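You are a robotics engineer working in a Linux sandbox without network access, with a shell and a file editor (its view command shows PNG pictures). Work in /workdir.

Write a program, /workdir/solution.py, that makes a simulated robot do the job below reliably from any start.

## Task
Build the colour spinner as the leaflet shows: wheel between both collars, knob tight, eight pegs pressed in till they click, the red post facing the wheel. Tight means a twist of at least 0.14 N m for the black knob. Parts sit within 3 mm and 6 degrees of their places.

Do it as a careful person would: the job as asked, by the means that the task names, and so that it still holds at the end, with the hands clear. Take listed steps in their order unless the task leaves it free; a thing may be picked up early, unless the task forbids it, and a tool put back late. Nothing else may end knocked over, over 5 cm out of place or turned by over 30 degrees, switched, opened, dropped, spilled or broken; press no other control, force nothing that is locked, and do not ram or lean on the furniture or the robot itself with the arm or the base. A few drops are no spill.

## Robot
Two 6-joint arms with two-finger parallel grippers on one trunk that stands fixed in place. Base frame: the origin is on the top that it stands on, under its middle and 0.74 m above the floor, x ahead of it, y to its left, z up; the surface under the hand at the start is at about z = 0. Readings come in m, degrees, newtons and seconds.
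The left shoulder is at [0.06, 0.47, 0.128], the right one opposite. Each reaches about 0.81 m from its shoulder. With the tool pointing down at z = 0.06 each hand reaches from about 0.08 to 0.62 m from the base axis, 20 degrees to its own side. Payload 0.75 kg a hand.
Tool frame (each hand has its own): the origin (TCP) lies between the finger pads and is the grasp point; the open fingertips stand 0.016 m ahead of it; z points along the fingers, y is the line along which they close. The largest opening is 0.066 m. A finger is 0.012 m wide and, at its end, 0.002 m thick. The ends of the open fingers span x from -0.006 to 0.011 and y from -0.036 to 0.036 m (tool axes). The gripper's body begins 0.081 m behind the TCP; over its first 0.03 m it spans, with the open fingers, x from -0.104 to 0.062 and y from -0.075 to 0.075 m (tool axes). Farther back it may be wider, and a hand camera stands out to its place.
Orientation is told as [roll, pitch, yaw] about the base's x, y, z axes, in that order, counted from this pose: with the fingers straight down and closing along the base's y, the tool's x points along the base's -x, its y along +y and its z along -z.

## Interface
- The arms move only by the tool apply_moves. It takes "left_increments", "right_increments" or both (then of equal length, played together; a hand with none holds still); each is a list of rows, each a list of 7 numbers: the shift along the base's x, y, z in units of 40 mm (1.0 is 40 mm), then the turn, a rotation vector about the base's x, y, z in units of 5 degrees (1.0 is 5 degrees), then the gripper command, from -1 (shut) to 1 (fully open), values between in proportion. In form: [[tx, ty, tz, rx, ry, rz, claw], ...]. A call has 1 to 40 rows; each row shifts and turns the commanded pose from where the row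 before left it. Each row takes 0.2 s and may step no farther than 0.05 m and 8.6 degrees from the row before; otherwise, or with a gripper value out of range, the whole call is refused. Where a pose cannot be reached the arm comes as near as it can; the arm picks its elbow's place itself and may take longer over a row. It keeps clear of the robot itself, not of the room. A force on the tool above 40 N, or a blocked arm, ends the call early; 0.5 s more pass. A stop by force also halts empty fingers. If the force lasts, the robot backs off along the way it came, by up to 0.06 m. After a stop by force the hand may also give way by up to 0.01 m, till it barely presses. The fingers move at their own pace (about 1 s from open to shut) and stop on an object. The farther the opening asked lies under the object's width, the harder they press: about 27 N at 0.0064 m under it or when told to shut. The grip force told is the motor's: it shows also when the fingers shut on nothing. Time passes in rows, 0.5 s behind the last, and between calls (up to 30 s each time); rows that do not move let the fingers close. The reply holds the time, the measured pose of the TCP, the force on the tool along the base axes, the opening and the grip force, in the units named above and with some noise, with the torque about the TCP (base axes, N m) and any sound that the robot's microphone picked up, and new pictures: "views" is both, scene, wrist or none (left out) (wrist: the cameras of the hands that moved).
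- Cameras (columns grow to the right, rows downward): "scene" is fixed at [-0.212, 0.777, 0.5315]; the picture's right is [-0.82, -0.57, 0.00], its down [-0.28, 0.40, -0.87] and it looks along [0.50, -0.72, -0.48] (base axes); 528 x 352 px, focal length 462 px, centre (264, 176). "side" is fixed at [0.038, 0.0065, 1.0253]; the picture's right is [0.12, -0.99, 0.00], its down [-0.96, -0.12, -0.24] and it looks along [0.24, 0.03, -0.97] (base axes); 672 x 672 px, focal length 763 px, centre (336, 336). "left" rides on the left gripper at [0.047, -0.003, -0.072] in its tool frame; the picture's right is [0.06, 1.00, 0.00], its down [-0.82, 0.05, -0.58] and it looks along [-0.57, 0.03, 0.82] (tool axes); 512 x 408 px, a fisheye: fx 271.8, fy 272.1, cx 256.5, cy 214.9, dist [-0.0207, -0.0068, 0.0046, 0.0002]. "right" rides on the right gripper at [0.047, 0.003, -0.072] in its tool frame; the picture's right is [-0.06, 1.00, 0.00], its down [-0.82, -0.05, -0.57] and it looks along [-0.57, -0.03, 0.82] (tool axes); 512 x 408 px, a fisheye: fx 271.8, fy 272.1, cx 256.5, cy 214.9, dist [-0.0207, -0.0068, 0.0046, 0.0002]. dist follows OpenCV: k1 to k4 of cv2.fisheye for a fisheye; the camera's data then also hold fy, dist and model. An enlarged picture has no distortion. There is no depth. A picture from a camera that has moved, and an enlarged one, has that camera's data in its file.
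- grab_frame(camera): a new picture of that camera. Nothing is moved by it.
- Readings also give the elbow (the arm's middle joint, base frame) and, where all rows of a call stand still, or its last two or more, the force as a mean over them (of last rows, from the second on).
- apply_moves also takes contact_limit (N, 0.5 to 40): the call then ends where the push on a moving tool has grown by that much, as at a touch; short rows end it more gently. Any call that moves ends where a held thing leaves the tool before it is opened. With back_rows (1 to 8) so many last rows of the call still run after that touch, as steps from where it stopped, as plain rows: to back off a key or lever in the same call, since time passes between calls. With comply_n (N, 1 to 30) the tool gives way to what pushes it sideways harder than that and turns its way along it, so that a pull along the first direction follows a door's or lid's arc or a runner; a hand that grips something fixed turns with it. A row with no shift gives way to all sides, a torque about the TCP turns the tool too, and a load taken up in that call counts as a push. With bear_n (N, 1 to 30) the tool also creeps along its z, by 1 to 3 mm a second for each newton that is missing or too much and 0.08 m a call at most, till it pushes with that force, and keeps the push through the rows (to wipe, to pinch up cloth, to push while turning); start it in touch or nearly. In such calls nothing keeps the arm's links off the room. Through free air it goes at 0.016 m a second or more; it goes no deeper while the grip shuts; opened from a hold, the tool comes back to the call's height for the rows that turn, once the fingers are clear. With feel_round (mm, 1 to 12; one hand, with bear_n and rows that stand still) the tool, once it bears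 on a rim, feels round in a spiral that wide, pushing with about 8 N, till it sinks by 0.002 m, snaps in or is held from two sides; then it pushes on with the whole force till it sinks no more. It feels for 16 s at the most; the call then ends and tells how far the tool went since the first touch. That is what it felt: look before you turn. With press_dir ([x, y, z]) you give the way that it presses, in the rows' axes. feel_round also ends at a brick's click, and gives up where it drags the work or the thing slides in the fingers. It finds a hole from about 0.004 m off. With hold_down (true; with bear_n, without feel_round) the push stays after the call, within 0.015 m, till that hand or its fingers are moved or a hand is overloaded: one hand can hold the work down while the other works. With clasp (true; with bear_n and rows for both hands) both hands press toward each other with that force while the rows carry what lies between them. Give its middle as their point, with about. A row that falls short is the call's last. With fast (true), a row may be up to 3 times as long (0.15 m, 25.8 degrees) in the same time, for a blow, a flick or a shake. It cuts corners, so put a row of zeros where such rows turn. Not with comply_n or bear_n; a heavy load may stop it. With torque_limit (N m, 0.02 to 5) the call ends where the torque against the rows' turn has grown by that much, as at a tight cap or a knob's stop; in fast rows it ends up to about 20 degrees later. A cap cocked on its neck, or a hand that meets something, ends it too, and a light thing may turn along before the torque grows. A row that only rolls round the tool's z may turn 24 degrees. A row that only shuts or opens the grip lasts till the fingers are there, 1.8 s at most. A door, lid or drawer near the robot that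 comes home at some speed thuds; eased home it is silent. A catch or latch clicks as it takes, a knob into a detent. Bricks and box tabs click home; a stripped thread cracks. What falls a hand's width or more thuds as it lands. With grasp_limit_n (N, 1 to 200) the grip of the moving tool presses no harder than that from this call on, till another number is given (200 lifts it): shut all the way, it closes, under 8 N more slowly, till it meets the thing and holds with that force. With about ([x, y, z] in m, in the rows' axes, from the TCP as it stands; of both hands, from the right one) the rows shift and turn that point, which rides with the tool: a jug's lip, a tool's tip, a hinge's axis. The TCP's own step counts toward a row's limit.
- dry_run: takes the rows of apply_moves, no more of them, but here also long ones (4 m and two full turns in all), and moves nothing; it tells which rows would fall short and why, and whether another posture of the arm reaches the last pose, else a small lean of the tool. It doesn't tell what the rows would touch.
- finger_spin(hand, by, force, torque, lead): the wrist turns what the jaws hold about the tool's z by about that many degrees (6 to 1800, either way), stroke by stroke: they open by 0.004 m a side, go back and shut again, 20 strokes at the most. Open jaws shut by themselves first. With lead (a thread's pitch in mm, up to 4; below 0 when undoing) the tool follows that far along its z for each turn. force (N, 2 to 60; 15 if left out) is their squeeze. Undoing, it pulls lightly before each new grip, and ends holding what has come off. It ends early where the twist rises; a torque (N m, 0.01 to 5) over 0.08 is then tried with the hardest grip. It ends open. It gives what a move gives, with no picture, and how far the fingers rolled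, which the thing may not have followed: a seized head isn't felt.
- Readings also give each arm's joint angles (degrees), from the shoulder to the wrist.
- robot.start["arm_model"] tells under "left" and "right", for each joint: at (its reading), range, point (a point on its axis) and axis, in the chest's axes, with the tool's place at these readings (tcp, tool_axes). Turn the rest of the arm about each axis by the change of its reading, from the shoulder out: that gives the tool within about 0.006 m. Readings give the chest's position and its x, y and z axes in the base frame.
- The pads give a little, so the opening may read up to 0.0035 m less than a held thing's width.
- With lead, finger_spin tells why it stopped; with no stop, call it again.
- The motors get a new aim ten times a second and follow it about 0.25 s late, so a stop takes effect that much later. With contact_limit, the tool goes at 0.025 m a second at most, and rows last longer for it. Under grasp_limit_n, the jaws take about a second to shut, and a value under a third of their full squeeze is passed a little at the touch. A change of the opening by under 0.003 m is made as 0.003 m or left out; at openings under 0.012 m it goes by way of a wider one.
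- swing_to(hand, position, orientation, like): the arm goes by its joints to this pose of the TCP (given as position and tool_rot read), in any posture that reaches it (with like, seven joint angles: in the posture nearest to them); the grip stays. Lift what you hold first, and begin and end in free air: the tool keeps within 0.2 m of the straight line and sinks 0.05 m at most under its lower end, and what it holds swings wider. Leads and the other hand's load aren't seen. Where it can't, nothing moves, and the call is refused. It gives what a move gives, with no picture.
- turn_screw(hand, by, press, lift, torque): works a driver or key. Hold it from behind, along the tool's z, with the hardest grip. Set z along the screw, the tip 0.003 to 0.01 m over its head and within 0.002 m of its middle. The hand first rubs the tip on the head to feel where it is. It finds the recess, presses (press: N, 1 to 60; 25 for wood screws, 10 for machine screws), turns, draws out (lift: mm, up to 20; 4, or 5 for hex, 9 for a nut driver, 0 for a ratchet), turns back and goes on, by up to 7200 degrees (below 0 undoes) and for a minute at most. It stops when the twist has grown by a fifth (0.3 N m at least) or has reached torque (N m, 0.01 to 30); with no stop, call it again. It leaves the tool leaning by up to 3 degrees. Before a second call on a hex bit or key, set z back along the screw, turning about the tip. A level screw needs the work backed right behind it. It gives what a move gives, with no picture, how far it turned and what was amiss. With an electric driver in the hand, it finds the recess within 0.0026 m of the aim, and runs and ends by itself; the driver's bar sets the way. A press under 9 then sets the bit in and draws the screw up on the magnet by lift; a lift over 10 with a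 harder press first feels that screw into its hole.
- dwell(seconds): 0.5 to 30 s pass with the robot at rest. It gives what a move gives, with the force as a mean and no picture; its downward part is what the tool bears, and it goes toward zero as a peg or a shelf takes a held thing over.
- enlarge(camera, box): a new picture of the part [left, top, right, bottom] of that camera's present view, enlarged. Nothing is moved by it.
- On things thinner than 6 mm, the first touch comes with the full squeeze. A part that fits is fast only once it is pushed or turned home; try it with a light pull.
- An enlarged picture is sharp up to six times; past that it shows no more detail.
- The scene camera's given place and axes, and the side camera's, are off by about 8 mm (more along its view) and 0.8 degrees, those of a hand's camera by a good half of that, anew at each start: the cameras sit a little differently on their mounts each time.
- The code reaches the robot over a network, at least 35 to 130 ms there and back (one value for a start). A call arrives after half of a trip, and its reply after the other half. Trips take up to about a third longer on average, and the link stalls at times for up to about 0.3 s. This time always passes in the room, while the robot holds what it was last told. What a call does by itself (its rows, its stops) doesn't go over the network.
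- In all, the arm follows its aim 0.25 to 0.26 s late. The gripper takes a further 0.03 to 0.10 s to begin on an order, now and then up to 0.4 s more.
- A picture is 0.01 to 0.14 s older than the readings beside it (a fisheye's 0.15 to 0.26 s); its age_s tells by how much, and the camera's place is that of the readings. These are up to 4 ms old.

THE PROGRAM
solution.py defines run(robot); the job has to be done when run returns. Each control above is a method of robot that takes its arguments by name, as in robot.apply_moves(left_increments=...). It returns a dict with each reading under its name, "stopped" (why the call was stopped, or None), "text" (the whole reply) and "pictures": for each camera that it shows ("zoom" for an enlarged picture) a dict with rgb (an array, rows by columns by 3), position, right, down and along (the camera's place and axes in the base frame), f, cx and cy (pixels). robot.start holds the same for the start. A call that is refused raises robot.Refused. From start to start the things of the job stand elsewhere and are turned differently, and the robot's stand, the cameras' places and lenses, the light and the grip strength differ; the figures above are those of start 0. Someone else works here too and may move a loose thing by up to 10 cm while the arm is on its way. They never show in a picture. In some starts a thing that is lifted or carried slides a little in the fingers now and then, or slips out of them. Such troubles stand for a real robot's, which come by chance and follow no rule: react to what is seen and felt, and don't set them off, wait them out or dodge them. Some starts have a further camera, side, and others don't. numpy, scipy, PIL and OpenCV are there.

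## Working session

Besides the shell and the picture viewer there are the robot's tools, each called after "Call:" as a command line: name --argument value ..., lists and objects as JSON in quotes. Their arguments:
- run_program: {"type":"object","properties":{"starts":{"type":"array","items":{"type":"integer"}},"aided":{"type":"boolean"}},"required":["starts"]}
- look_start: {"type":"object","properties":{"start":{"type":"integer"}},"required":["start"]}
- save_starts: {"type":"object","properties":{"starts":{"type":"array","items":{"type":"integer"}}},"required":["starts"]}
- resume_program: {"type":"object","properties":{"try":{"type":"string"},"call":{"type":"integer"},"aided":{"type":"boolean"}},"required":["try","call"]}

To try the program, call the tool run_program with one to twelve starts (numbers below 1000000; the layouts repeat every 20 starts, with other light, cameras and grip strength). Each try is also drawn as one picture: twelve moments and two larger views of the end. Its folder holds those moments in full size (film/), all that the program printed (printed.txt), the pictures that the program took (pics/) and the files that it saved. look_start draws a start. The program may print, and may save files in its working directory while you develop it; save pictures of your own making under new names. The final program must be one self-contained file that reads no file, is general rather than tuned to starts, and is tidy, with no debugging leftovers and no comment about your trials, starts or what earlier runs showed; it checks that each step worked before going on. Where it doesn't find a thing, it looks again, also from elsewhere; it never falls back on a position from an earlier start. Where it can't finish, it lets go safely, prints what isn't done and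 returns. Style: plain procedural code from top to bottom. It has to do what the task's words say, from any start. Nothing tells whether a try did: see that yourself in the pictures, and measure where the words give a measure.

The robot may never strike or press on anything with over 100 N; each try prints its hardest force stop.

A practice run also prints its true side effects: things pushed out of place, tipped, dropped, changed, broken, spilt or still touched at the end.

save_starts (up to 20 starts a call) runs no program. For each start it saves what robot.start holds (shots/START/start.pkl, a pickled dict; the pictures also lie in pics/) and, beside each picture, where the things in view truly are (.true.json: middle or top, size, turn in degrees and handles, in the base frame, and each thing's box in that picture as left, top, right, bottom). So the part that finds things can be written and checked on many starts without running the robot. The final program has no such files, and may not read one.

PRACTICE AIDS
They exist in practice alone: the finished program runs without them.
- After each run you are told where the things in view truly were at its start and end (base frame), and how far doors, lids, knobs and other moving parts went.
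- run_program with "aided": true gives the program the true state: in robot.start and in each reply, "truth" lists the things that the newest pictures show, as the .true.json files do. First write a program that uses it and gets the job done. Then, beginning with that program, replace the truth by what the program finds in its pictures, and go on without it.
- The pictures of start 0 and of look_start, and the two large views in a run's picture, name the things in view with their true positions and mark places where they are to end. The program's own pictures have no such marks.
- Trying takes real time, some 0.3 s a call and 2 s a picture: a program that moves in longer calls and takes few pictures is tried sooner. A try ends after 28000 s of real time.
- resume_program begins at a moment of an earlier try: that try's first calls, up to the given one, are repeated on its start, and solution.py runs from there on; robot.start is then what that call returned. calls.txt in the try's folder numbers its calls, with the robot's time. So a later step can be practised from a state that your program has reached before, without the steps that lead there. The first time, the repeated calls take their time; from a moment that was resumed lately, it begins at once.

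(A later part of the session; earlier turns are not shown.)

View /workdir/v/a.png

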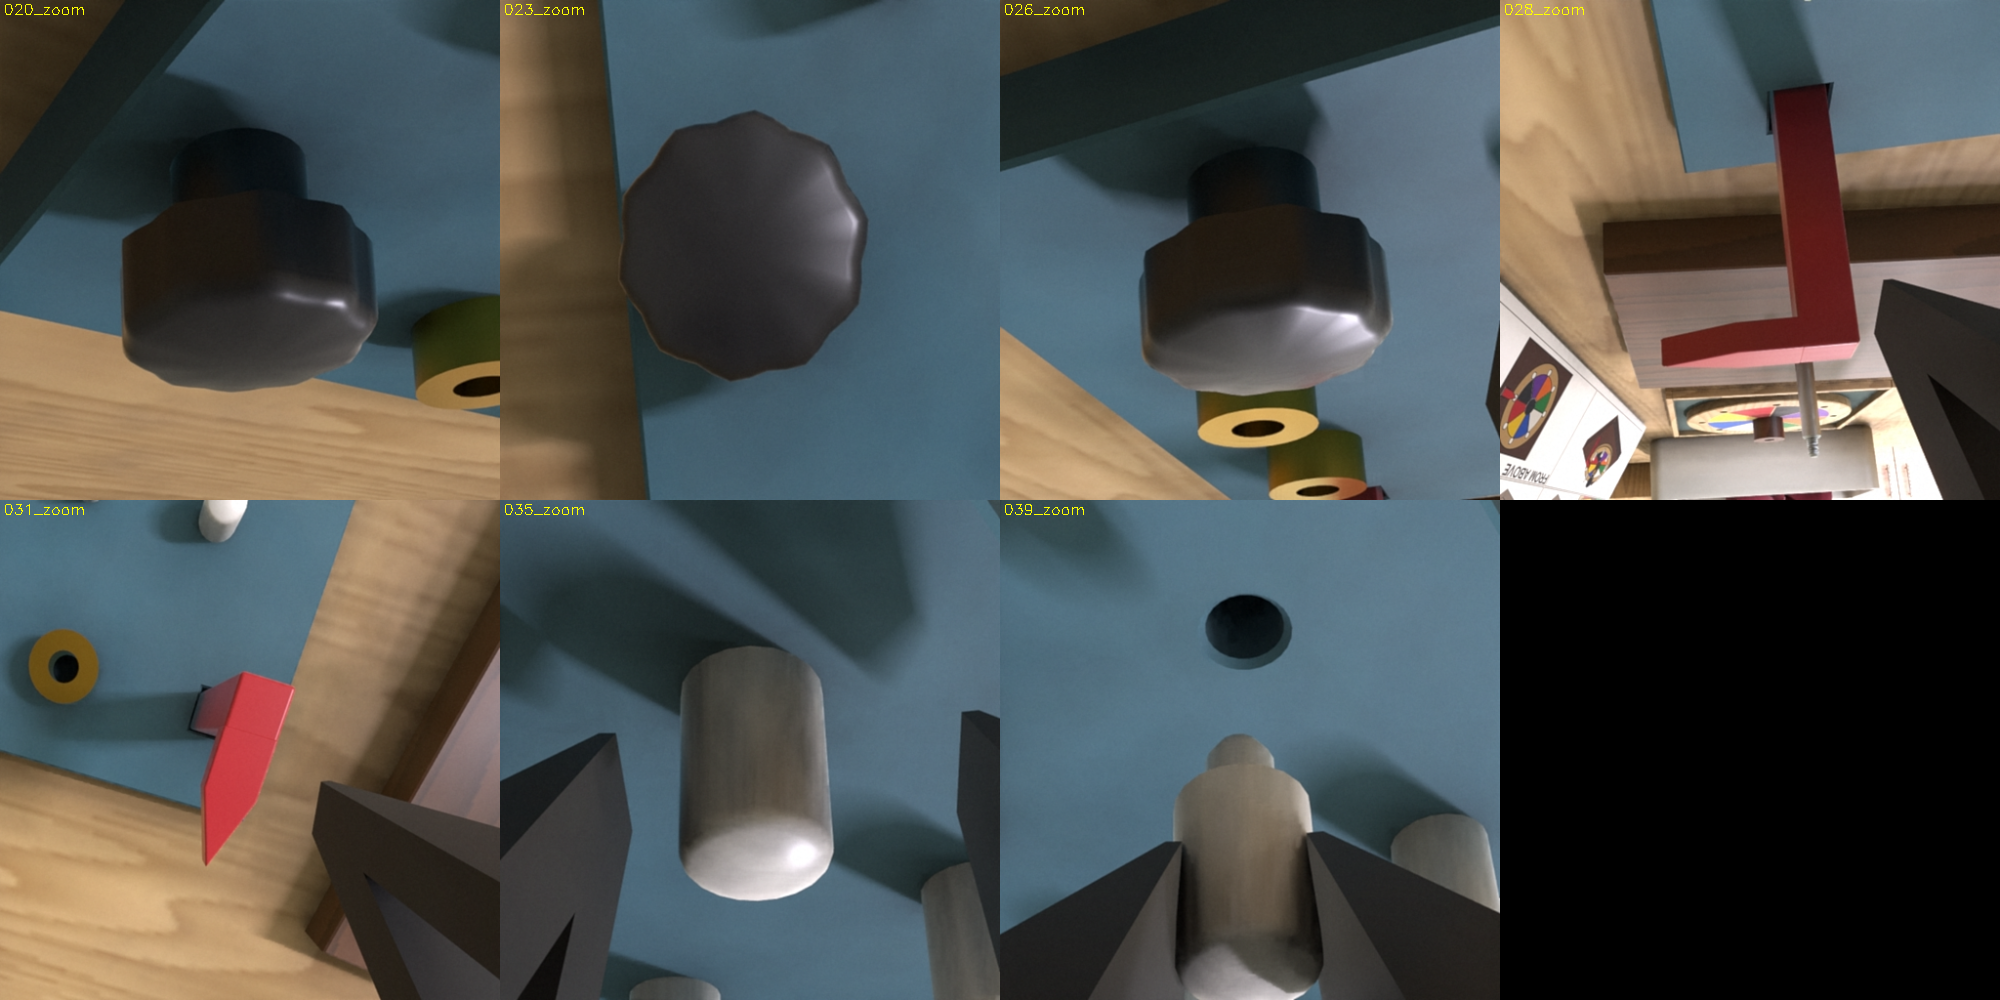

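```bash
cd /workdir && ls && wc -l src/*.py && cat src/a_geometry.py src/b_edges.py
```

```text
__pycache__
build.sh
dev.py
devhead.py
ds.py
explib.py
fit0.py
kin.py
mont.py
off.py
pics
runs
shots
show.py
solution.py
src
start0
t1.py
t10.py
t11.py
t12.py
t13.py
t14.py
t2.py
t3.py
t4.py
t5.py
t6.py
t7.py
t8.py
t9.py
v
x1.py
x2.py
xhead.py
   89 src/a_geometry.py
  146 src/b_edges.py
  130 src/c_shapes.py
  104 src/d_motion.py
  114 src/e_seeing.py
  583 total
"""Builds the colour spinner: collar, wheel, collar, knob, eight pegs, red post.

Lengths are in metres and angles in radians; a pose is a 4 x 4 matrix.
"""
import cv2
import numpy as np
from scipy.spatial.transform import Rotation

DEG = np.pi / 180
UP = np.array([0.0, 0.0, 1.0])
inv = np.linalg.inv
norm = np.linalg.norm


# ---------------------------------------------------------------- poses

def pose(shift=(0, 0, 0), turn=(0, 0, 0)):
    """The pose with this position and this rotation vector."""
    result = np.eye(4)
    result[:3, :3] = cv2.Rodrigues(np.array(turn, float))[0]
    result[:3, 3] = shift
    return result


def flat(x, y, z=0.0, yaw=0.0):
    """The pose of something that stands upright."""
    return pose((x, y, z), (0, 0, yaw))


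def twist(six):
    return pose(six[:3], six[3:])


def untwist(frame):
    return np.r_[frame[:3, 3], Rotation.from_matrix(frame[:3, :3]).as_rotvec()]


def carry(frame, points):
    return np.asarray(points, float) @ frame[:3, :3].T + frame[:3, 3]


def heading(vector):
    return np.arctan2(vector[1], vector[0])


def wrap(angle, period=2 * np.pi):
    return (angle + period / 2) % period - period / 2


def unit(vectors):
    return vectors / (norm(vectors, axis=-1, keepdims=True) + 1e-12)


# ---------------------------------------------------------------- the arms' geometry

SHOULDER = {'left': np.array([0.06, 0.47, 0.128]), 'right': np.array([0.06, -0.47, 0.128])}
UPPER_ARM, ELBOW_OFFSET, FOREARM, HAND = 0.3, 0.05955, 0.3, 0.1997
FLANGE = pose((HAND, 0, 0), (0, 90 * DEG, 0))
FINGERS_DOWN = pose(turn=(0, np.pi, 0))


def forward(side, q):
    """The tool's pose at these joint angles."""
    return (pose(SHOULDER[side], (0, 0, q[0])) @ pose(turn=(0, q[1], 0))
            @ pose((ELBOW_OFFSET, 0, UPPER_ARM), (0, q[2] - 90 * DEG, 0))
            @ pose((FOREARM, 0, 0), (q[3], 0, 0)) @ pose(turn=(0, q[4], 0))
            @ pose(turn=(q[5], 0, 0)) @ FLANGE)


def wrist_offset(side, tool):
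    return tool[:3, 3] - HAND * tool[:3, 2] - SHOULDER[side]


def joints(side, tool):
    """The joint angles, elbow up, that bring the tool to this pose."""
    wrist = wrist_offset(side, tool)
    upper, span = np.hypot(UPPER_ARM, ELBOW_OFFSET), norm(wrist)
    crook = np.arctan2(ELBOW_OFFSET, UPPER_ARM)
    lift = np.arccos(np.clip((upper**2 + span**2 - FOREARM**2) / (2 * upper * span), -1, 1))
    bend = np.arccos(np.clip((span**2 - upper**2 - FOREARM**2) / (2 * upper * FOREARM), -1, 1))
    q = [heading(wrist), np.arccos(wrist[2] / span) - lift - crook, bend + crook]
    rest = inv(flat(0, 0, 0, q[0]) @ pose(turn=(0, q[1] + q[2] - 90 * DEG, 0))) @ tool @ inv(FLANGE)
    return np.r_[q, np.arctan2(rest[1, 0], -rest[2, 0]), np.arccos(np.clip(rest[0, 0], -1, 1)),
                 np.arctan2(rest[0, 1], rest[0, 2])]


def tool_reading(reply, side):
    turn = Rotation.from_euler('xyz', reply[side + '_tool_rot'], degrees=True).as_rotvec()
    return pose(reply[side + '_position'], turn) @ FINGERS_DOWN


# ---------------------------------------------------------------- pictures and edges

def prepared(picture):
    """A picture with its camera's told pose and the colour layers that the searches use."""
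    shot = dict(picture)
    shot['told'] = np.eye(4)
    shot['told'][:3, :3] = Rotation.from_matrix(
        np.array([picture['right'], picture['down'], picture['along']]).T).as_matrix()
    shot['told'][:3, 3] = picture['position']
    rgb = picture['rgb'].astype(np.float32)
    shot['plain'] = rgb * np.float32(100 / np.percentile(rgb[:200, 100:400], 75))
    red, green, blue = np.log(cv2.GaussianBlur(shot['plain'], (0, 0), 1) + 6).transpose(2, 0, 1)
    shot['tints'] = np.dstack([blue - red, red + blue - 2 * green, green])
    rows, columns = np.indices(red.shape)
    shot['free'] = np.hypot(columns - shot['cx'], rows - shot['cy']) < 284
    return shot


def project(shot, points):
    """Pixels of points that are given in the fisheye camera's frame."""
    radius = np.hypot(points[:, 0], points[:, 1]) + 1e-12
    angle = np.arctan2(radius, points[:, 2])
    scale = angle * np.polyval([*shot['dist'][::-1], 1], angle**2) / radius
    return points[:, :2] * scale[:, None] * [shot['f'], shot['fy']] + [shot['cx'], shot['cy']]


def sample(image, pixels):
    pixels = pixels.astype(np.float32)
    return cv2.remap(image, pixels[..., 0], pixels[..., 1], cv2.INTER_LINEAR,
                     borderMode=cv2.BORDER_REPLICATE)


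def in_view(shot, pixels):
    """Which pixels lie in the picture and are not covered by the fingers."""
    height, width = shot['free'].shape
    column, row = np.moveaxis(np.round(pixels).astype(int), -1, 0)
    inside = (column > 2) & (row > 2) & (column < width - 3) & (row < height - 3)
    return inside & shot['free'][np.clip(row, 0, height - 1), np.clip(column, 0, width - 1)]


def find_edges(shot, pixels, normals, reach, tint):
    """How far along each normal the nearest strong edge lies, and its strength.

    Wide searches go by the step in the tints; where `tint` is given, only by steps of that kind.
    """
    wide = reach > 3
    pitch = max(0.5, reach / 8)
    steps = np.arange(-reach / pitch - 4, reach / pitch + 4.1) * pitch
    along = normals[:, ::-1] * [-1, 1]
    profiles = sum(sample(shot['tints' if wide else 'plain'],
                          (pixels + k * 2 * pitch * along)[:, None] + steps[:, None] * normals[:, None])
                   for k in (-1, 0, 1)) / 3
    rise = (profiles[:, :-4] + profiles[:, 1:-3] - profiles[:, 3:-1] - profiles[:, 4:]) / 2
    if not wide:
        strength = norm(rise, axis=2)
    elif tint is None:
        strength = norm(rise * [100, 100, 60], axis=2)
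    else:
        strength = np.clip(rise @ tint, 0, None) * 100
    steps, index = steps[2:-2], np.arange(len(pixels))
    best = np.argmax(strength * np.exp(-0.5 * (steps / reach)**2), axis=1)
    for _ in range(3):
        best = np.clip(best, 1, len(steps) - 2)
        best += np.argmax([strength[index, best + k] for k in (-1, 0, 1)], axis=0) - 1
    peaked = (best > 0) & (best < len(steps) - 1)
    best = np.clip(best, 1, len(steps) - 2)
    before, peak, after = (strength[index, best + k] for k in (-1, 0, 1))
    fraction = 0.5 * (before - after) / np.minimum(before - 2 * peak + after, -1e-6)
    return steps[best] + pitch * np.clip(fraction, -1, 1), peak * peaked


def fit_outline(shot, outline, seen, doubt, reaches, tint=None, start=None):
    """Moves a thing's outline onto the picture's edges.

    `seen` is the thing's expected pose in the camera's frame and `doubt` the covariance of that
    pose, as a twist in the thing's own frame. Returns the twist that fits, its covariance, the
    share of the outline in view that lies on an edge, and how many points do.
    """
    shift = np.zeros(6) if start is None else np.array(start, float)
    prior = inv(doubt)
    for reach in reaches:
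        frame = seen @ twist(shift)
        points, tangents = outline(inv(frame)[:3, 3])
        pixels = project(shot, carry(frame, points))
        normals = unit(project(shot, carry(frame, points + 1e-4 * tangents)) - pixels)[:, ::-1] * [-1, 1]
        offsets, strength = find_edges(shot, pixels, normals, reach, tint)
        visible = in_view(shot, pixels) & in_view(shot, pixels + offsets[:, None] * normals)
        trust = visible * np.clip((strength - 4) / 12, 0, 1)
        slopes = np.stack([((project(shot, carry(seen @ twist(shift + step), points)) - pixels)
                            * normals).sum(1) / 1e-5 for step in 1e-5 * np.eye(6)], axis=1)
        change = np.zeros(6)
        for width in np.array([4, 2, 1.4, 1, 1]) * max(0.35, reach / 6):
            weights = trust / (1 + ((offsets - slopes @ change) / width)**2) / (3 * width)**2
            information = prior + slopes.T @ (weights[:, None] * slopes)
            change = np.linalg.solve(information, slopes.T @ (weights * offsets) - prior @ shift)
        shift += change
    hits = (trust > 0.25) & (abs(offsets - slopes @ change) < 0.9)
    DEBUG and DEBUG(shot, seen @ twist(shift), points, visible, hits)  #DEV
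    return shift, inv(information), hits.sum() / max(visible.sum(), 1), hits.sum()


def line(start, end, count):
    start, end = np.array(start, float), np.array(end, float)
    shares = (np.arange(count) + 0.5) / count
    return start + shares[:, None] * (end - start), np.tile(unit(end - start), (count, 1))


def circle(centre, radius, count, first=0.0, last=2 * np.pi):
    angles = first + (last - first) * (np.arange(count) + 0.5) / count
    cos, sin, zero = np.cos(angles), np.sin(angles), np.zeros(count)
    return centre + radius * np.c_[cos, sin, zero], np.c_[-sin, cos, zero]


def rectangle(centre, length, width, count):
    corners = centre + np.array([[1, 1, 0], [-1, 1, 0], [-1, -1, 0], [1, -1, 0]]) * [length, width, 0] / 2
    return joined([line(corners[k - 1], corners[k], count) for k in range(4)])


def joined(outlines):
    return tuple(np.vstack(column) for column in zip(*outlines))


def lathe(*profile):
    """Points on a round body, from pairs of height and radius."""
    return np.vstack([circle((0, 0, height), radius, 36)[0] for height, radius in profile])


def block(length, width, bottom, top):
    return np.array([[x * length / 2, y * width / 2, z] for x in (-1, 1) for y in (-1, 1) for z in (bottom, top)])


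def silhouette(body, eye, count):
    """The outline of a convex body as seen from the eye, anticlockwise."""
    rays = body - eye
    ahead = unit(rays.mean(0))
    across = unit(np.cross(ahead, [0.3, 0.5, 0.1]))
    plane = rays @ np.c_[np.cross(ahead, across), across] / (rays @ ahead)[:, None]
    first = cv2.convexHull(np.float32(plane * 1000), returnPoints=False)[:, 0]
    second = np.roll(first, -1)
    lengths = norm(plane[second] - plane[first], axis=1)
    marks = (np.arange(count) + 0.5) / count * lengths.sum()
    k = np.searchsorted(np.cumsum(lengths), marks)
    edges = body[second[k]] - body[first[k]]
    return body[second[k]] - ((np.cumsum(lengths)[k] - marks) / lengths[k])[:, None] * edges, unit(edges)
```

```bash
cd /workdir && cat src/c_shapes.py src/d_motion.py
```

```text
# ---------------------------------------------------------------- shapes
# Each thing's frame lies in the middle of the face that it stands on, with z up.

BOARD_SIZE, BOARD_TOP = (0.22, 0.17), 0.014
PEG_PLACES = [np.array([x, y, BOARD_TOP]) for x in (0.0675, 0.0225, -0.0225, -0.0675) for y in (-0.058, -0.010)]
POST_PLACE = np.array([-0.087, 0.050, BOARD_TOP])

BASE_SIZE, BASE_TOP = (0.23, 0.19), 0.024
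SPINDLE = np.array([-0.015, 0, 0])
SOCKET = np.array([0.093, 0, BASE_TOP])
STUD_TIP = 0.091

WHEEL_RADIUS, DISC, HUB_RADIUS, HUB_TOP = 0.085, 0.0105, 0.016, 0.032
HOLE_RING, HOLE_RADIUS, SECTOR_RADIUS = 0.0693, 0.00345, 0.063
SECTORS = np.array([(40, 80, 190), (215, 210, 205), (45, 135, 65), (215, 115, 40),
                    (115, 55, 160), (45, 45, 45), (175, 35, 35), (215, 180, 35)], float)
TRAY_FLOOR = 0.006

PEG_BODY = lathe((0, 0.0065), (0.0165, 0.0065), (0.018, 0.0057), (0.0194, 0.0035), (0.02, 0.0005))
STUD = lathe((0.079, 0.005), (0.080, 0.005), (0.090, 0.0027), (0.091, 0.0017)) + SPINDLE

# A finger's edges at no opening: along the inner face, across the tip, along the back.
FINGER = np.array([[-22.9, 6.2, -45], [-0.6, 0, 16], [7.4, 0, 16], [9.2, 1.86, 16], [14.3, 13.4, -10]]) / 1000


def finger_outline(opening):
    edges = []
    for sign in (-1, 1):
        root, low, high, corner, back = (FINGER + [0, opening / 2, 0]) * [1, sign, 1]
        for start, end, count, trim in ((root, low, 24, 0.05), (low, high, 8, 0.2), (corner, back, 16, 0.08)):
            points, tangents = line(start + trim * (end - start), end - trim * (end - start), count)
            edges.append((points, -sign * tangents))
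    return joined(edges)


def finger_patches(opening):
    """Polygons in the tool's frame that cover the two fingers as the hand's camera sees them."""
    corners = np.array([[-31, 8, -68], *(FINGER * 1000), [20, 13, -20], [27, 32, -25], [20, 70, -68]]) / 1000
    rim = joined([line(corners[k - 1], corners[k], 12) for k in range(len(corners))])[0]
    return [(rim + [0, opening / 2, 0]) * [1, sign, 1] for sign in (-1, 1)]


def board_outline(eye):
    return silhouette(block(*BOARD_SIZE, 0, BOARD_TOP), eye, 140)


def pegs_outline(eye):
    return joined([board_outline(eye)] + [silhouette(PEG_BODY + place, eye, 16) for place in PEG_PLACES])


def base_outline(eye):
    return rectangle(BASE_TOP * UP, *BASE_SIZE, 40)


def base_details(eye):
    return joined([base_outline(eye), rectangle(SOCKET, 0.0155, 0.0155, 5), silhouette(STUD, eye, 24)])


def hole(number):
    return np.array([HOLE_RING * np.cos(number * 45 * DEG), HOLE_RING * np.sin(number * 45 * DEG), DISC])


def wheel_outline(eye):
    arcs = [circle(DISC * UP, SECTOR_RADIUS, 8, (45 * k + 4) * DEG, (45 * k + 41) * DEG) for k in range(8)]
    return joined(arcs + [circle(DISC * UP, WHEEL_RADIUS, 50)])


def wheel_details(eye):
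    return joined([wheel_outline(eye)] + [circle(hole(k), HOLE_RADIUS, 8) for k in range(8)])


def slab_pattern(size, tint):
    """What a rectangle that stands out by this tint looks like from above."""
    def pattern(x, y):
        depth = np.minimum(size[0] / 2 - abs(x), size[1] / 2 - abs(y))
        return (np.clip(depth / 0.006, -1, 1) * (abs(depth) < 0.018))[..., None] * tint, abs(depth) < 0.018
    return pattern


def wheel_pattern(x, y):
    red, green, blue = np.log(SECTORS[(np.arctan2(y, x) // (45 * DEG)).astype(int) % 8]).transpose(2, 0, 1)
    return (np.dstack([blue - red, red + blue - 2 * green, 0 * red]),
            (np.hypot(x, y) > 0.025) & (np.hypot(x, y) < SECTOR_RADIUS))


TEAL, WALNUT = np.array([1.0, 0, 0]), np.array([0, 2.0, 0])
BIG = {
    'board': dict(pattern=slab_pattern(BOARD_SIZE, TEAL), face=BOARD_TOP, tint=TEAL,
                  outline=board_outline, details=pegs_outline),
    'base': dict(pattern=slab_pattern(BASE_SIZE, WALNUT), face=BASE_TOP, tint=WALNUT,
                 outline=base_outline, details=base_details),
    'wheel': dict(pattern=wheel_pattern, face=DISC, tint=None,
                  outline=wheel_outline, details=wheel_details),
}


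def top_view(shot, height, centre, half, pitch):
    """Where the points of a level square fall in the picture, and the points themselves."""
    ticks = np.arange(-round(half / pitch), round(half / pitch) + 1) * pitch
    points = np.stack([*np.meshgrid(centre[0] + ticks, centre[1] + ticks),
                       np.full((len(ticks),) * 2, height)], axis=-1)
    return project(shot, carry(inv(shot['camera']), points.reshape(-1, 3))).reshape(len(ticks), -1, 2), points


def search(shot, name, floor, centre, half):
    """The likeliest poses of the board, the base or the wheel near a point, best first."""
    pitch, size = 0.004, 0.172
    pixels, points = top_view(shot, floor + BIG[name]['face'], centre, half + size, pitch)
    valid = np.float32(in_view(shot, pixels))[..., None]
    view = sample(shot['tints'], pixels)
    if name != 'wheel':
        usual = np.median(view[valid[..., 0] > 0], axis=0)
        view = np.clip(view, usual - [0.2, 0.2, 1], usual + [0.8, 0.3, 1]).astype(np.float32)
    filled = cv2.GaussianBlur(view * valid, (0, 0), 4) / (cv2.GaussianBlur(valid, (0, 0), 4)[..., None] + 1e-9)
    view = np.where(valid > 0, view, filled)
    margin = round(size / pitch)
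    x, y = np.meshgrid(*[np.arange(-margin, margin + 1) * pitch] * 2)
    yaws, scores = np.arange(0, 360, 6) * DEG, []
    for yaw in yaws:
        values, area = BIG[name]['pattern'](x * np.cos(yaw) + y * np.sin(yaw), y * np.cos(yaw) - x * np.sin(yaw))
        template = np.float32((values - values[area].mean(0)) * area[..., None])
        scores.append(cv2.matchTemplate(view, template, cv2.TM_CCORR))
    scores, found = np.array(scores), []
    for _ in range(4):
        k, row, column = np.unravel_index(np.argmax(scores), scores.shape)
        found.append(flat(*points[row + margin, column + margin, :2], floor, yaws[k]))
        scores[abs(wrap(yaws - yaws[k])) < 20 * DEG, max(row - 6, 0):row + 7, max(column - 6, 0):column + 7] = -np.inf
    return found


# ---------------------------------------------------------------- what the program knows

FULL_OPENING = 0.066
BLOCKS = {'left': np.arange(0, 12), 'right': np.arange(12, 24),
          'board': np.arange(24, 30), 'base': np.arange(30, 36), 'wheel': np.arange(36, 42)}
ARM_DOUBT = np.r_[np.array([1, 0.5, 0.5, 2.2, 1.5, 2.5]) * DEG, [0.0006] * 3, [0.3 * DEG] * 3]

job = {}     # the robot, and the covariance of the arms' errors and the things' poses
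arms = {}    # for each arm its readings, its commanded pose and its calibration
things = {}  # poses of the board, the base and the wheel


def begin(robot):
    job.update(robot=robot, doubt=np.diag(np.r_[ARM_DOUBT, ARM_DOUBT, np.zeros(18)]**2))
    things.clear()
    for side in SHOULDER:
        arms[side] = dict(command=tool_reading(robot.start, side), asked=FULL_OPENING, error=np.zeros(12),
                          bias=np.zeros(6), way=np.zeros(6), mount=None, held=None)
    note(robot.start)


def note(reply):
    for side, arm in arms.items():
        arm.update(reading=tool_reading(reply, side), opening=reply[side + '_grip_width'],
                   squeeze=reply[side + '_grip_force'], force=np.array(reply[side + '_contact_force']))
    return reply


def true_pose(side, reading=None, error=None):
    """Where the tool truly is: the joints' readings are off by constant angles."""
    reading = arms[side]['reading'] if reading is None else reading
    error = arms[side]['error'] if error is None else error
    return forward(side, joints(side, reading) + error[:6]) @ twist(error[6:])


# ---------------------------------------------------------------- moving

def slack(q):
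    """How far gravity pulls each joint off its aim, and how far friction holds it back."""
    elbow = ELBOW_OFFSET * np.cos(q[1]) + UPPER_ARM * np.sin(q[1])
    forearm = FOREARM * np.sin(q[1] + q[2])
    sag = np.array([0, 3.0 * elbow + 2.0 * forearm, 2.1 * forearm, 0, 0, 0])
    return sag * DEG, np.array([0.27, 0.42 + 1.4 * max(elbow, 0), 0.5, 0.17, 0.17, 0.3]) * DEG


def rows_between(start, end, opening):
    shift = end[:3, 3] - start[:3, 3]
    turn = Rotation.from_matrix(end[:3, :3] @ start[:3, :3].T).as_rotvec()
    count = int(max(norm(shift) / 0.048, norm(turn) / (8.3 * DEG))) + 1
    return [[*map(float, shift / count / 0.04), *map(float, turn / count / (5 * DEG)),
             float(2 * opening / FULL_OPENING - 1)]] * count


def move(side, *legs, opening=None, rest=0, free=True, **options):
    """Moves the tool through true poses, each given with the length of its steps.

    The aims lead the joints by their sag and friction. What is still missing at the end of a
    move through free air is remembered and made up for in the next ones.
    """
    arm = arms[side]
    arm['asked'] = arm['asked'] if opening is None else opening
    q, rows = joints(side, arm['reading']), []
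    first = q
    for goal, step in legs:
        target = joints(side, goal @ inv(twist(arm['error'][6:]))) - arm['error'][:6]
        origin, start, end = q, forward(side, q)[:3, 3], forward(side, target)[:3, 3]
        count = int(max(norm(end - start), 0.25 * abs(target - q).max()) / step) + 1
        for share in np.arange(1, count + 1) / count:
            between = forward(side, origin + share * (target - origin))
            between[:3, 3] = start + share * (end - start)
            before, q = q, joints(side, between)
            arm['way'] = np.where(abs(q - before) * count > 0.05 * DEG, np.sign(q - before), arm['way'])
            sag, friction = slack(q)
            command = forward(side, q - sag + arm['way'] * friction + arm['bias'])
            rows += rows_between(arm['command'], command, arm['asked'])
            arm['command'] = command
    rows += rows_between(arm['command'], arm['command'], arm['asked']) * rest
    while rows:
        part, rows = rows[:40], rows[40:]
        wanted = {key: value for key, value in options.items() if key != 'views' or not rows}
        reply = note(job['robot'].apply_moves(**{side + '_increments': part}, **wanted))
        if reply['stopped']:
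            LOG('STOP', reply['stopped'])  #DEV
            arm['command'] = arm['reading']
            return reply
    if free and legs:
        arm['bias'] += 0.7 * np.clip(q - joints(side, arm['reading']), -DEG, DEG)
    LOG('  move', side[0], reply['clock'], true_pose(side)[:3, 3] * 1000, 'miss', (arm['reading'] - forward(side, q))[:3, 3] * 1000, (joints(side, arm['reading']) - q) / DEG, 'dq', (q - first) / DEG, 'F', arm['force'], 'w', arm['opening'], arm['squeeze'], SOUND(reply))  #DEV
    return reply


def grasp_pose(point, yaw, lean=0.0):
    """The tool's pose with its fingertips at a point, leaning so that they point along `yaw`."""
    return flat(*point, yaw) @ pose(turn=(0, -lean, 0)) @ FINGERS_DOWN @ pose(-PINCH)


def raised(frame, height):
    return flat(0, 0, height) @ frame


PINCH = np.array([0.004, 0, 0.016])
FAST, SLOW = 0.03, 0.004
```

```bash
cd /workdir && cat src/e_seeing.py devhead.py build.sh x1.py
```

```text
# ---------------------------------------------------------------- seeing

def calibrate_fingers(side, shot):
    """Finds the camera's place on the hand from the fingers in its picture."""
    arm = arms[side]
    seen = inv(shot['told']) @ arm['reading']
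    outline = finger_outline(arm['opening'])
    fits = [fit_outline(shot, lambda eye: outline, seen, np.diag([0.005] * 3 + [0.004] * 3)**2,
                        (20, 14, 9, 5, 3, 2), -UP, (x, y, 0, 0, 0, 0))
            for x in (-0.008, -0.003, 0.003, 0.008) for y in (-0.006, 0, 0.006)]
    shift, _, share, _ = max(fits, key=lambda fit: fit[3])
    shot.pop('marks', 0)  #DEV
    LOG('fingers', side, shift[:3] * 1000, share)  #DEV
    if share > 0.88:
        arm['mount'] = inv(seen @ twist(shift))


def cover(shot, points, margin=3):
    """Marks the polygon with these corners, given in the camera's frame, as hidden."""
    mask = cv2.fillPoly(np.zeros(shot['free'].shape, np.uint8), [np.int32(project(shot, points))], 1)
    shot['free'] = shot['free'] & (cv2.dilate(mask, np.ones((2 * margin + 1,) * 2)) == 0)


def look(side, *legs, opening=None):
    """Moves, lets the arm come to rest and returns its camera's picture."""
    arm = arms[side]
    reply = move(side, *legs, opening=opening, rest=3, views='wrist')
    shot = prepared(reply['pictures'][side])
    KEEP(side, shot)  #DEV
    if arm['mount'] is None:
        calibrate_fingers(side, shot)
        if arm['mount'] is None:
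            return None
    shot.update(side=side, reading=arm['reading'], camera=true_pose(side) @ arm['mount'])
    for patch in finger_patches(arm['opening']):
        cover(shot, carry(inv(arm['mount']), patch))
    return shot


def loosen(name, sideways, turn, height=0.0, tilt=0.0):
    """Widens the doubt about a thing's pose."""
    index = BLOCKS[name]
    job['doubt'][index, index] += np.array([sideways, sideways, height, tilt, tilt, turn])**2


def forget(name):
    job['doubt'][BLOCKS[name], :] = job['doubt'][:, BLOCKS[name]] = 0
    loosen(name, 0.01, 4 * DEG, 0.001, 0.15 * DEG)


def measure(shot, name, guess, reaches):
    """Fits the board, the base or the wheel, and relates the fit to all that is in doubt."""
    side, arm, shape = shot['side'], arms[shot['side']], BIG[name]
    seen = inv(true_pose(side, shot['reading']) @ arm['mount']) @ guess
    slopes = np.zeros((6, len(job['doubt'])))
    slopes[:, BLOCKS[name]] = np.eye(6)
    for column, step in zip(BLOCKS[side], 1e-4 * np.eye(12)):
        camera = true_pose(side, shot['reading'], arm['error'] + step) @ arm['mount']
        slopes[:, column] = untwist(inv(camera @ seen) @ guess) / 1e-4
    doubt = slopes @ job['doubt'] @ slopes.T + np.diag([0.0003] * 3 + [0.1 * DEG] * 3)**2
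    start = fit_outline(shot, shape['outline'], seen, doubt, reaches, shape['tint'])[0]
    shift, left, share, hits = fit_outline(shot, shape['details'], seen, doubt, (4, 3, 2, 2), None, start)
    return dict(guess=guess, shift=shift, doubt=doubt, left=left, slopes=slopes, share=share, hits=hits)


def adopt(shot, name, fit):
    """Lets a fit correct the thing's pose and the arm's calibration."""
    gain = job['doubt'] @ fit['slopes'].T @ inv(fit['doubt'])
    change = gain @ fit['shift']
    job['doubt'] -= gain @ (fit['doubt'] - fit['left']) @ gain.T
    things[name] = fit['guess']
    for key in things:
        things[key] = things[key] @ twist(change[BLOCKS[key]])
    for side, arm in arms.items():
        arm['error'] = arm['error'] + change[BLOCKS[side]]
    shot['camera'] = true_pose(shot['side'], shot['reading']) @ arms[shot['side']]['mount']
    LOG('see', name, '%.2f' % fit['share'], fit['hits'], fit['shift'][:3] * 1000, fit['shift'][3:] / DEG, 'at', things[name][:3, 3] * 1000, '%.1f' % (heading(things[name][:, 0]) / DEG), 'err', arms[shot['side']]['error'][:6] / DEG)  #DEV


def socket_darkness(shot, frame):
    """How much darker the picture is at the base's socket than around it."""
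    spots = np.vstack([circle(SOCKET, 0.003, 8)[0], circle(SOCKET, 0.016, 8)[0]])
    pixels = project(shot, carry(inv(shot['camera']) @ frame, spots))
    brightness = sample(shot['tints'], pixels[None])[0, :, 2]
    return (np.median(brightness[8:]) - np.median(brightness[:8])) * in_view(shot, pixels[:8]).all()


def track(shot, name):
    """Looks for a thing where it was last seen."""
    fit = measure(shot, name, things[name], (9, 5))
    good = fit['share'] > 0.6 and fit['hits'] > 50
    if good:
        adopt(shot, name, fit)
    else:
        LOG('lost', name, fit['share'], fit['hits'])  #DEV
    return good


def discover(shot, name, floor, centre, half):
    """Looks for a thing anywhere near a point."""
    before = job['doubt'].copy()
    forget(name)
    fits = [measure(shot, name, guess, (20, 14, 9, 5)) for guess in search(shot, name, floor, centre, half)]
    if name == 'base':
        fits = [fit for fit in fits if socket_darkness(shot, fit['guess'] @ twist(fit['shift'])) > 0.4]
    fits = [fit for fit in fits if fit['share'] > 0.75 and fit['hits'] > 100]
    if fits:
        adopt(shot, name, max(fits, key=lambda fit: fit['hits']))
    else:
        job['doubt'] = before
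        LOG('not found', name)  #DEV
    return bool(fits)


import pickle, time  #DEV
np.set_printoptions(precision=1, suppress=True, linewidth=250)  #DEV
SHOTS = []  #DEV
def LOG(*a):  #DEV
    with open('log.txt', 'a') as f: print(*[np.round(x, 2) if isinstance(x, np.ndarray) and abs(x).max() < 2 else x for x in a], file=f)  #DEV
def SOUND(reply):  #DEV
    return ' | '.join(l for l in reply['text'].split('\n') if not l.startswith(('left', 'right', 'chest', 'clock')))[:300]  #DEV
def DEBUG(shot, frame, points, visible, hits):  #DEV
    shot.setdefault('marks', []).append((project(shot, carry(frame, points)), visible, hits))  #DEV
def FLUSH():  #DEV
    if SHOTS and SHOTS[-1]:  #DEV
        shot = SHOTS[-1]; SHOTS[-1] = None  #DEV
        pickle.dump({k: v for k, v in shot.items() if k not in ('plain', 'tints', 'rgb', 'free')} | {'png': cv2.imencode('.png', shot['rgb'][:, :, ::-1])[1]}, open('shot%03d.pkl' % len(SHOTS), 'wb'))  #DEV
def KEEP(side, shot):  #DEV
    import copy  #DEV
    FLUSH(); SHOTS.append(shot); LOG('SHOT', len(SHOTS), side)  #DEV
    shot['state'] = copy.deepcopy((side, job['doubt'], arms, things))  #DEV
#!/bin/bash
# build.sh [extra.py]: development build with logging
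cd /workdir; cat src/a_*.py devhead.py src/[b-z]_*.py $1 > solution.py; python3 -m py_compile solution.py

COLLAR = lathe((0, 0.012), (0.012, 0.012))
def collar_outline(eye):
    return joined([silhouette(COLLAR, eye, 40), circle(0.012 * UP, 0.0054, 16), circle(0.012 * UP, 0.012, 24)])

def azimuth(side, point):
    return heading(point[:2] - SHOULDER[side][:2])

def survey():
    for side, name, floor, spots in (('right', 'board', 0, [(0.31, -0.17)]), ('left', 'wheel', TRAY_FLOOR, [(0.33, 0.36)]), ('left', 'base', 0, [(0.31, 0.12)])):
        for x, y in spots:
            shot = look(side, (grasp_pose((x, y, 0.27), 0, -6 * DEG), FAST))
            if shot and discover(shot, name, floor, (x, y), 0.2):
                break
        c = things[name][:3, 3]
        for yaw, lean, z in ((-35, 10, 0.16), (45, 15, 0.14)):
            yaw = yaw * DEG + 0.5 * azimuth(side, c)
            shot = look(side, (grasp_pose(c + [0.01 * np.cos(yaw), 0.01 * np.sin(yaw), z], yaw, lean * DEG * (name != 'base')), FAST))
            loosen(name, .0003, .1 * DEG)
            track(shot, name)
    move('left', (grasp_pose((0.25, 0.40, 0.22), 0), FAST))

def zoom(side, box=(176, 110, 336, 270)):
    job['robot'].enlarge(camera=side, box=list(box))

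def true(reply, name):
    for t in reply.get('truth', []):
        if name in t['name']: LOG('   TRUTH', t)

def run(robot):
    try: go(robot)
    finally: FLUSH()

def go(robot):
    begin(robot)
    survey()
    side = 'right'; arm = arms[side]
    S = carry(things['base'], SPINDLE)
    lean = next(l for l in np.arange(20, 50, 2) * DEG if norm(wrist_offset(side, grasp_pose(S + 0.11 * UP, azimuth(side, S), l))) < 0.58)
    LOG('lean', lean / DEG)
    shot = look(side, (grasp_pose(S + [0, -0.04, 0.14], azimuth(side, S), lean), FAST)); track(shot, 'base')
    c = [np.array(t['centre']) for t in robot.start['truth'] if 'collar' in t['name']][0]
    part = flat(c[0], c[1], BOARD_TOP)
    G = lambda h: grasp_pose(part[:3, 3] + h * UP, azimuth(side, c), lean)
    shot = look(side, (G(0.13), FAST), (G(0.04), FAST), opening=0.042); track(shot, 'board')
    f = fit_outline(shot, collar_outline, inv(shot['camera']) @ part, np.diag([.004, .004, .0005, .005, .005, .001])**2, (9, 5, 3, 2))
    part = part @ twist(f[0]); LOG('collar', part[:3, 3] * 1000, f[2])
    shot = look(side, (G(0.02), .01), (G(0.0065), SLOW))
    f = fit_outline(shot, collar_outline, inv(shot['camera']) @ part, np.diag([.002, .002, .0005, .005, .005, .001])**2, (5, 3, 2))
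    LOG('collar', f[0] * 1000, f[2]); zoom(side)
    move(side, opening=0, rest=6)
    held = inv(true_pose(side)) @ part; LOG('held', held[:3, 3] * 1000)
    def see_held(shot):
        f = fit_outline(shot, collar_outline, inv(arm['mount']) @ held, np.diag([.002, .002, .002, .06, .06, .001])**2, (7, 5, 3, 2))
        h = held @ twist(f[0]); w = true_pose(side) @ h; LOG('held', h[:3, 3] * 1000, f[2], 'world', w[:3, 3] * 1000, w[:3, 2] / DEG); return h
    shot = look(side, (G(0.03), .008)); held = see_held(shot); zoom(side)
    true(robot.grab_frame(camera=side), 'collar')
    def over(z):
        S = carry(things['base'], SPINDLE)
        want = grasp_pose(S, azimuth(side, S), lean); want[:3, 3] += S + z * UP - (want @ held)[:3, 3]; return want
    shot = look(side, (G(0.12), FAST), (over(0.12), FAST), (over(0.1), SLOW)); held = see_held(shot); loosen('base', .001, .3 * DEG); track(shot, 'base'); zoom(side)
    for k in range(8):
        move(side, (over(0.097), SLOW))
    shot = look(side); held = see_held(shot); loosen('base', .001, .3 * DEG); track(shot, 'base'); zoom(side)
    true(robot.grab_frame(camera=side), 'collar')
    for z in (.09, .084, .078, .072, .06, .045, .03):
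        r = move(side, (over(z), SLOW), free=False)
    shot = look(side); held = see_held(shot); loosen('base', .003, 1 * DEG); track(shot, 'base'); zoom(side)
    LOG(move(side, opening=0.04, rest=5)['text'])
    shot = look(side, (raised(true_pose(side), 0.08), .01)); loosen('base', .003, 1 * DEG); track(shot, 'base'); zoom(side)
    true(robot.grab_frame(camera=side), 'collar')
```

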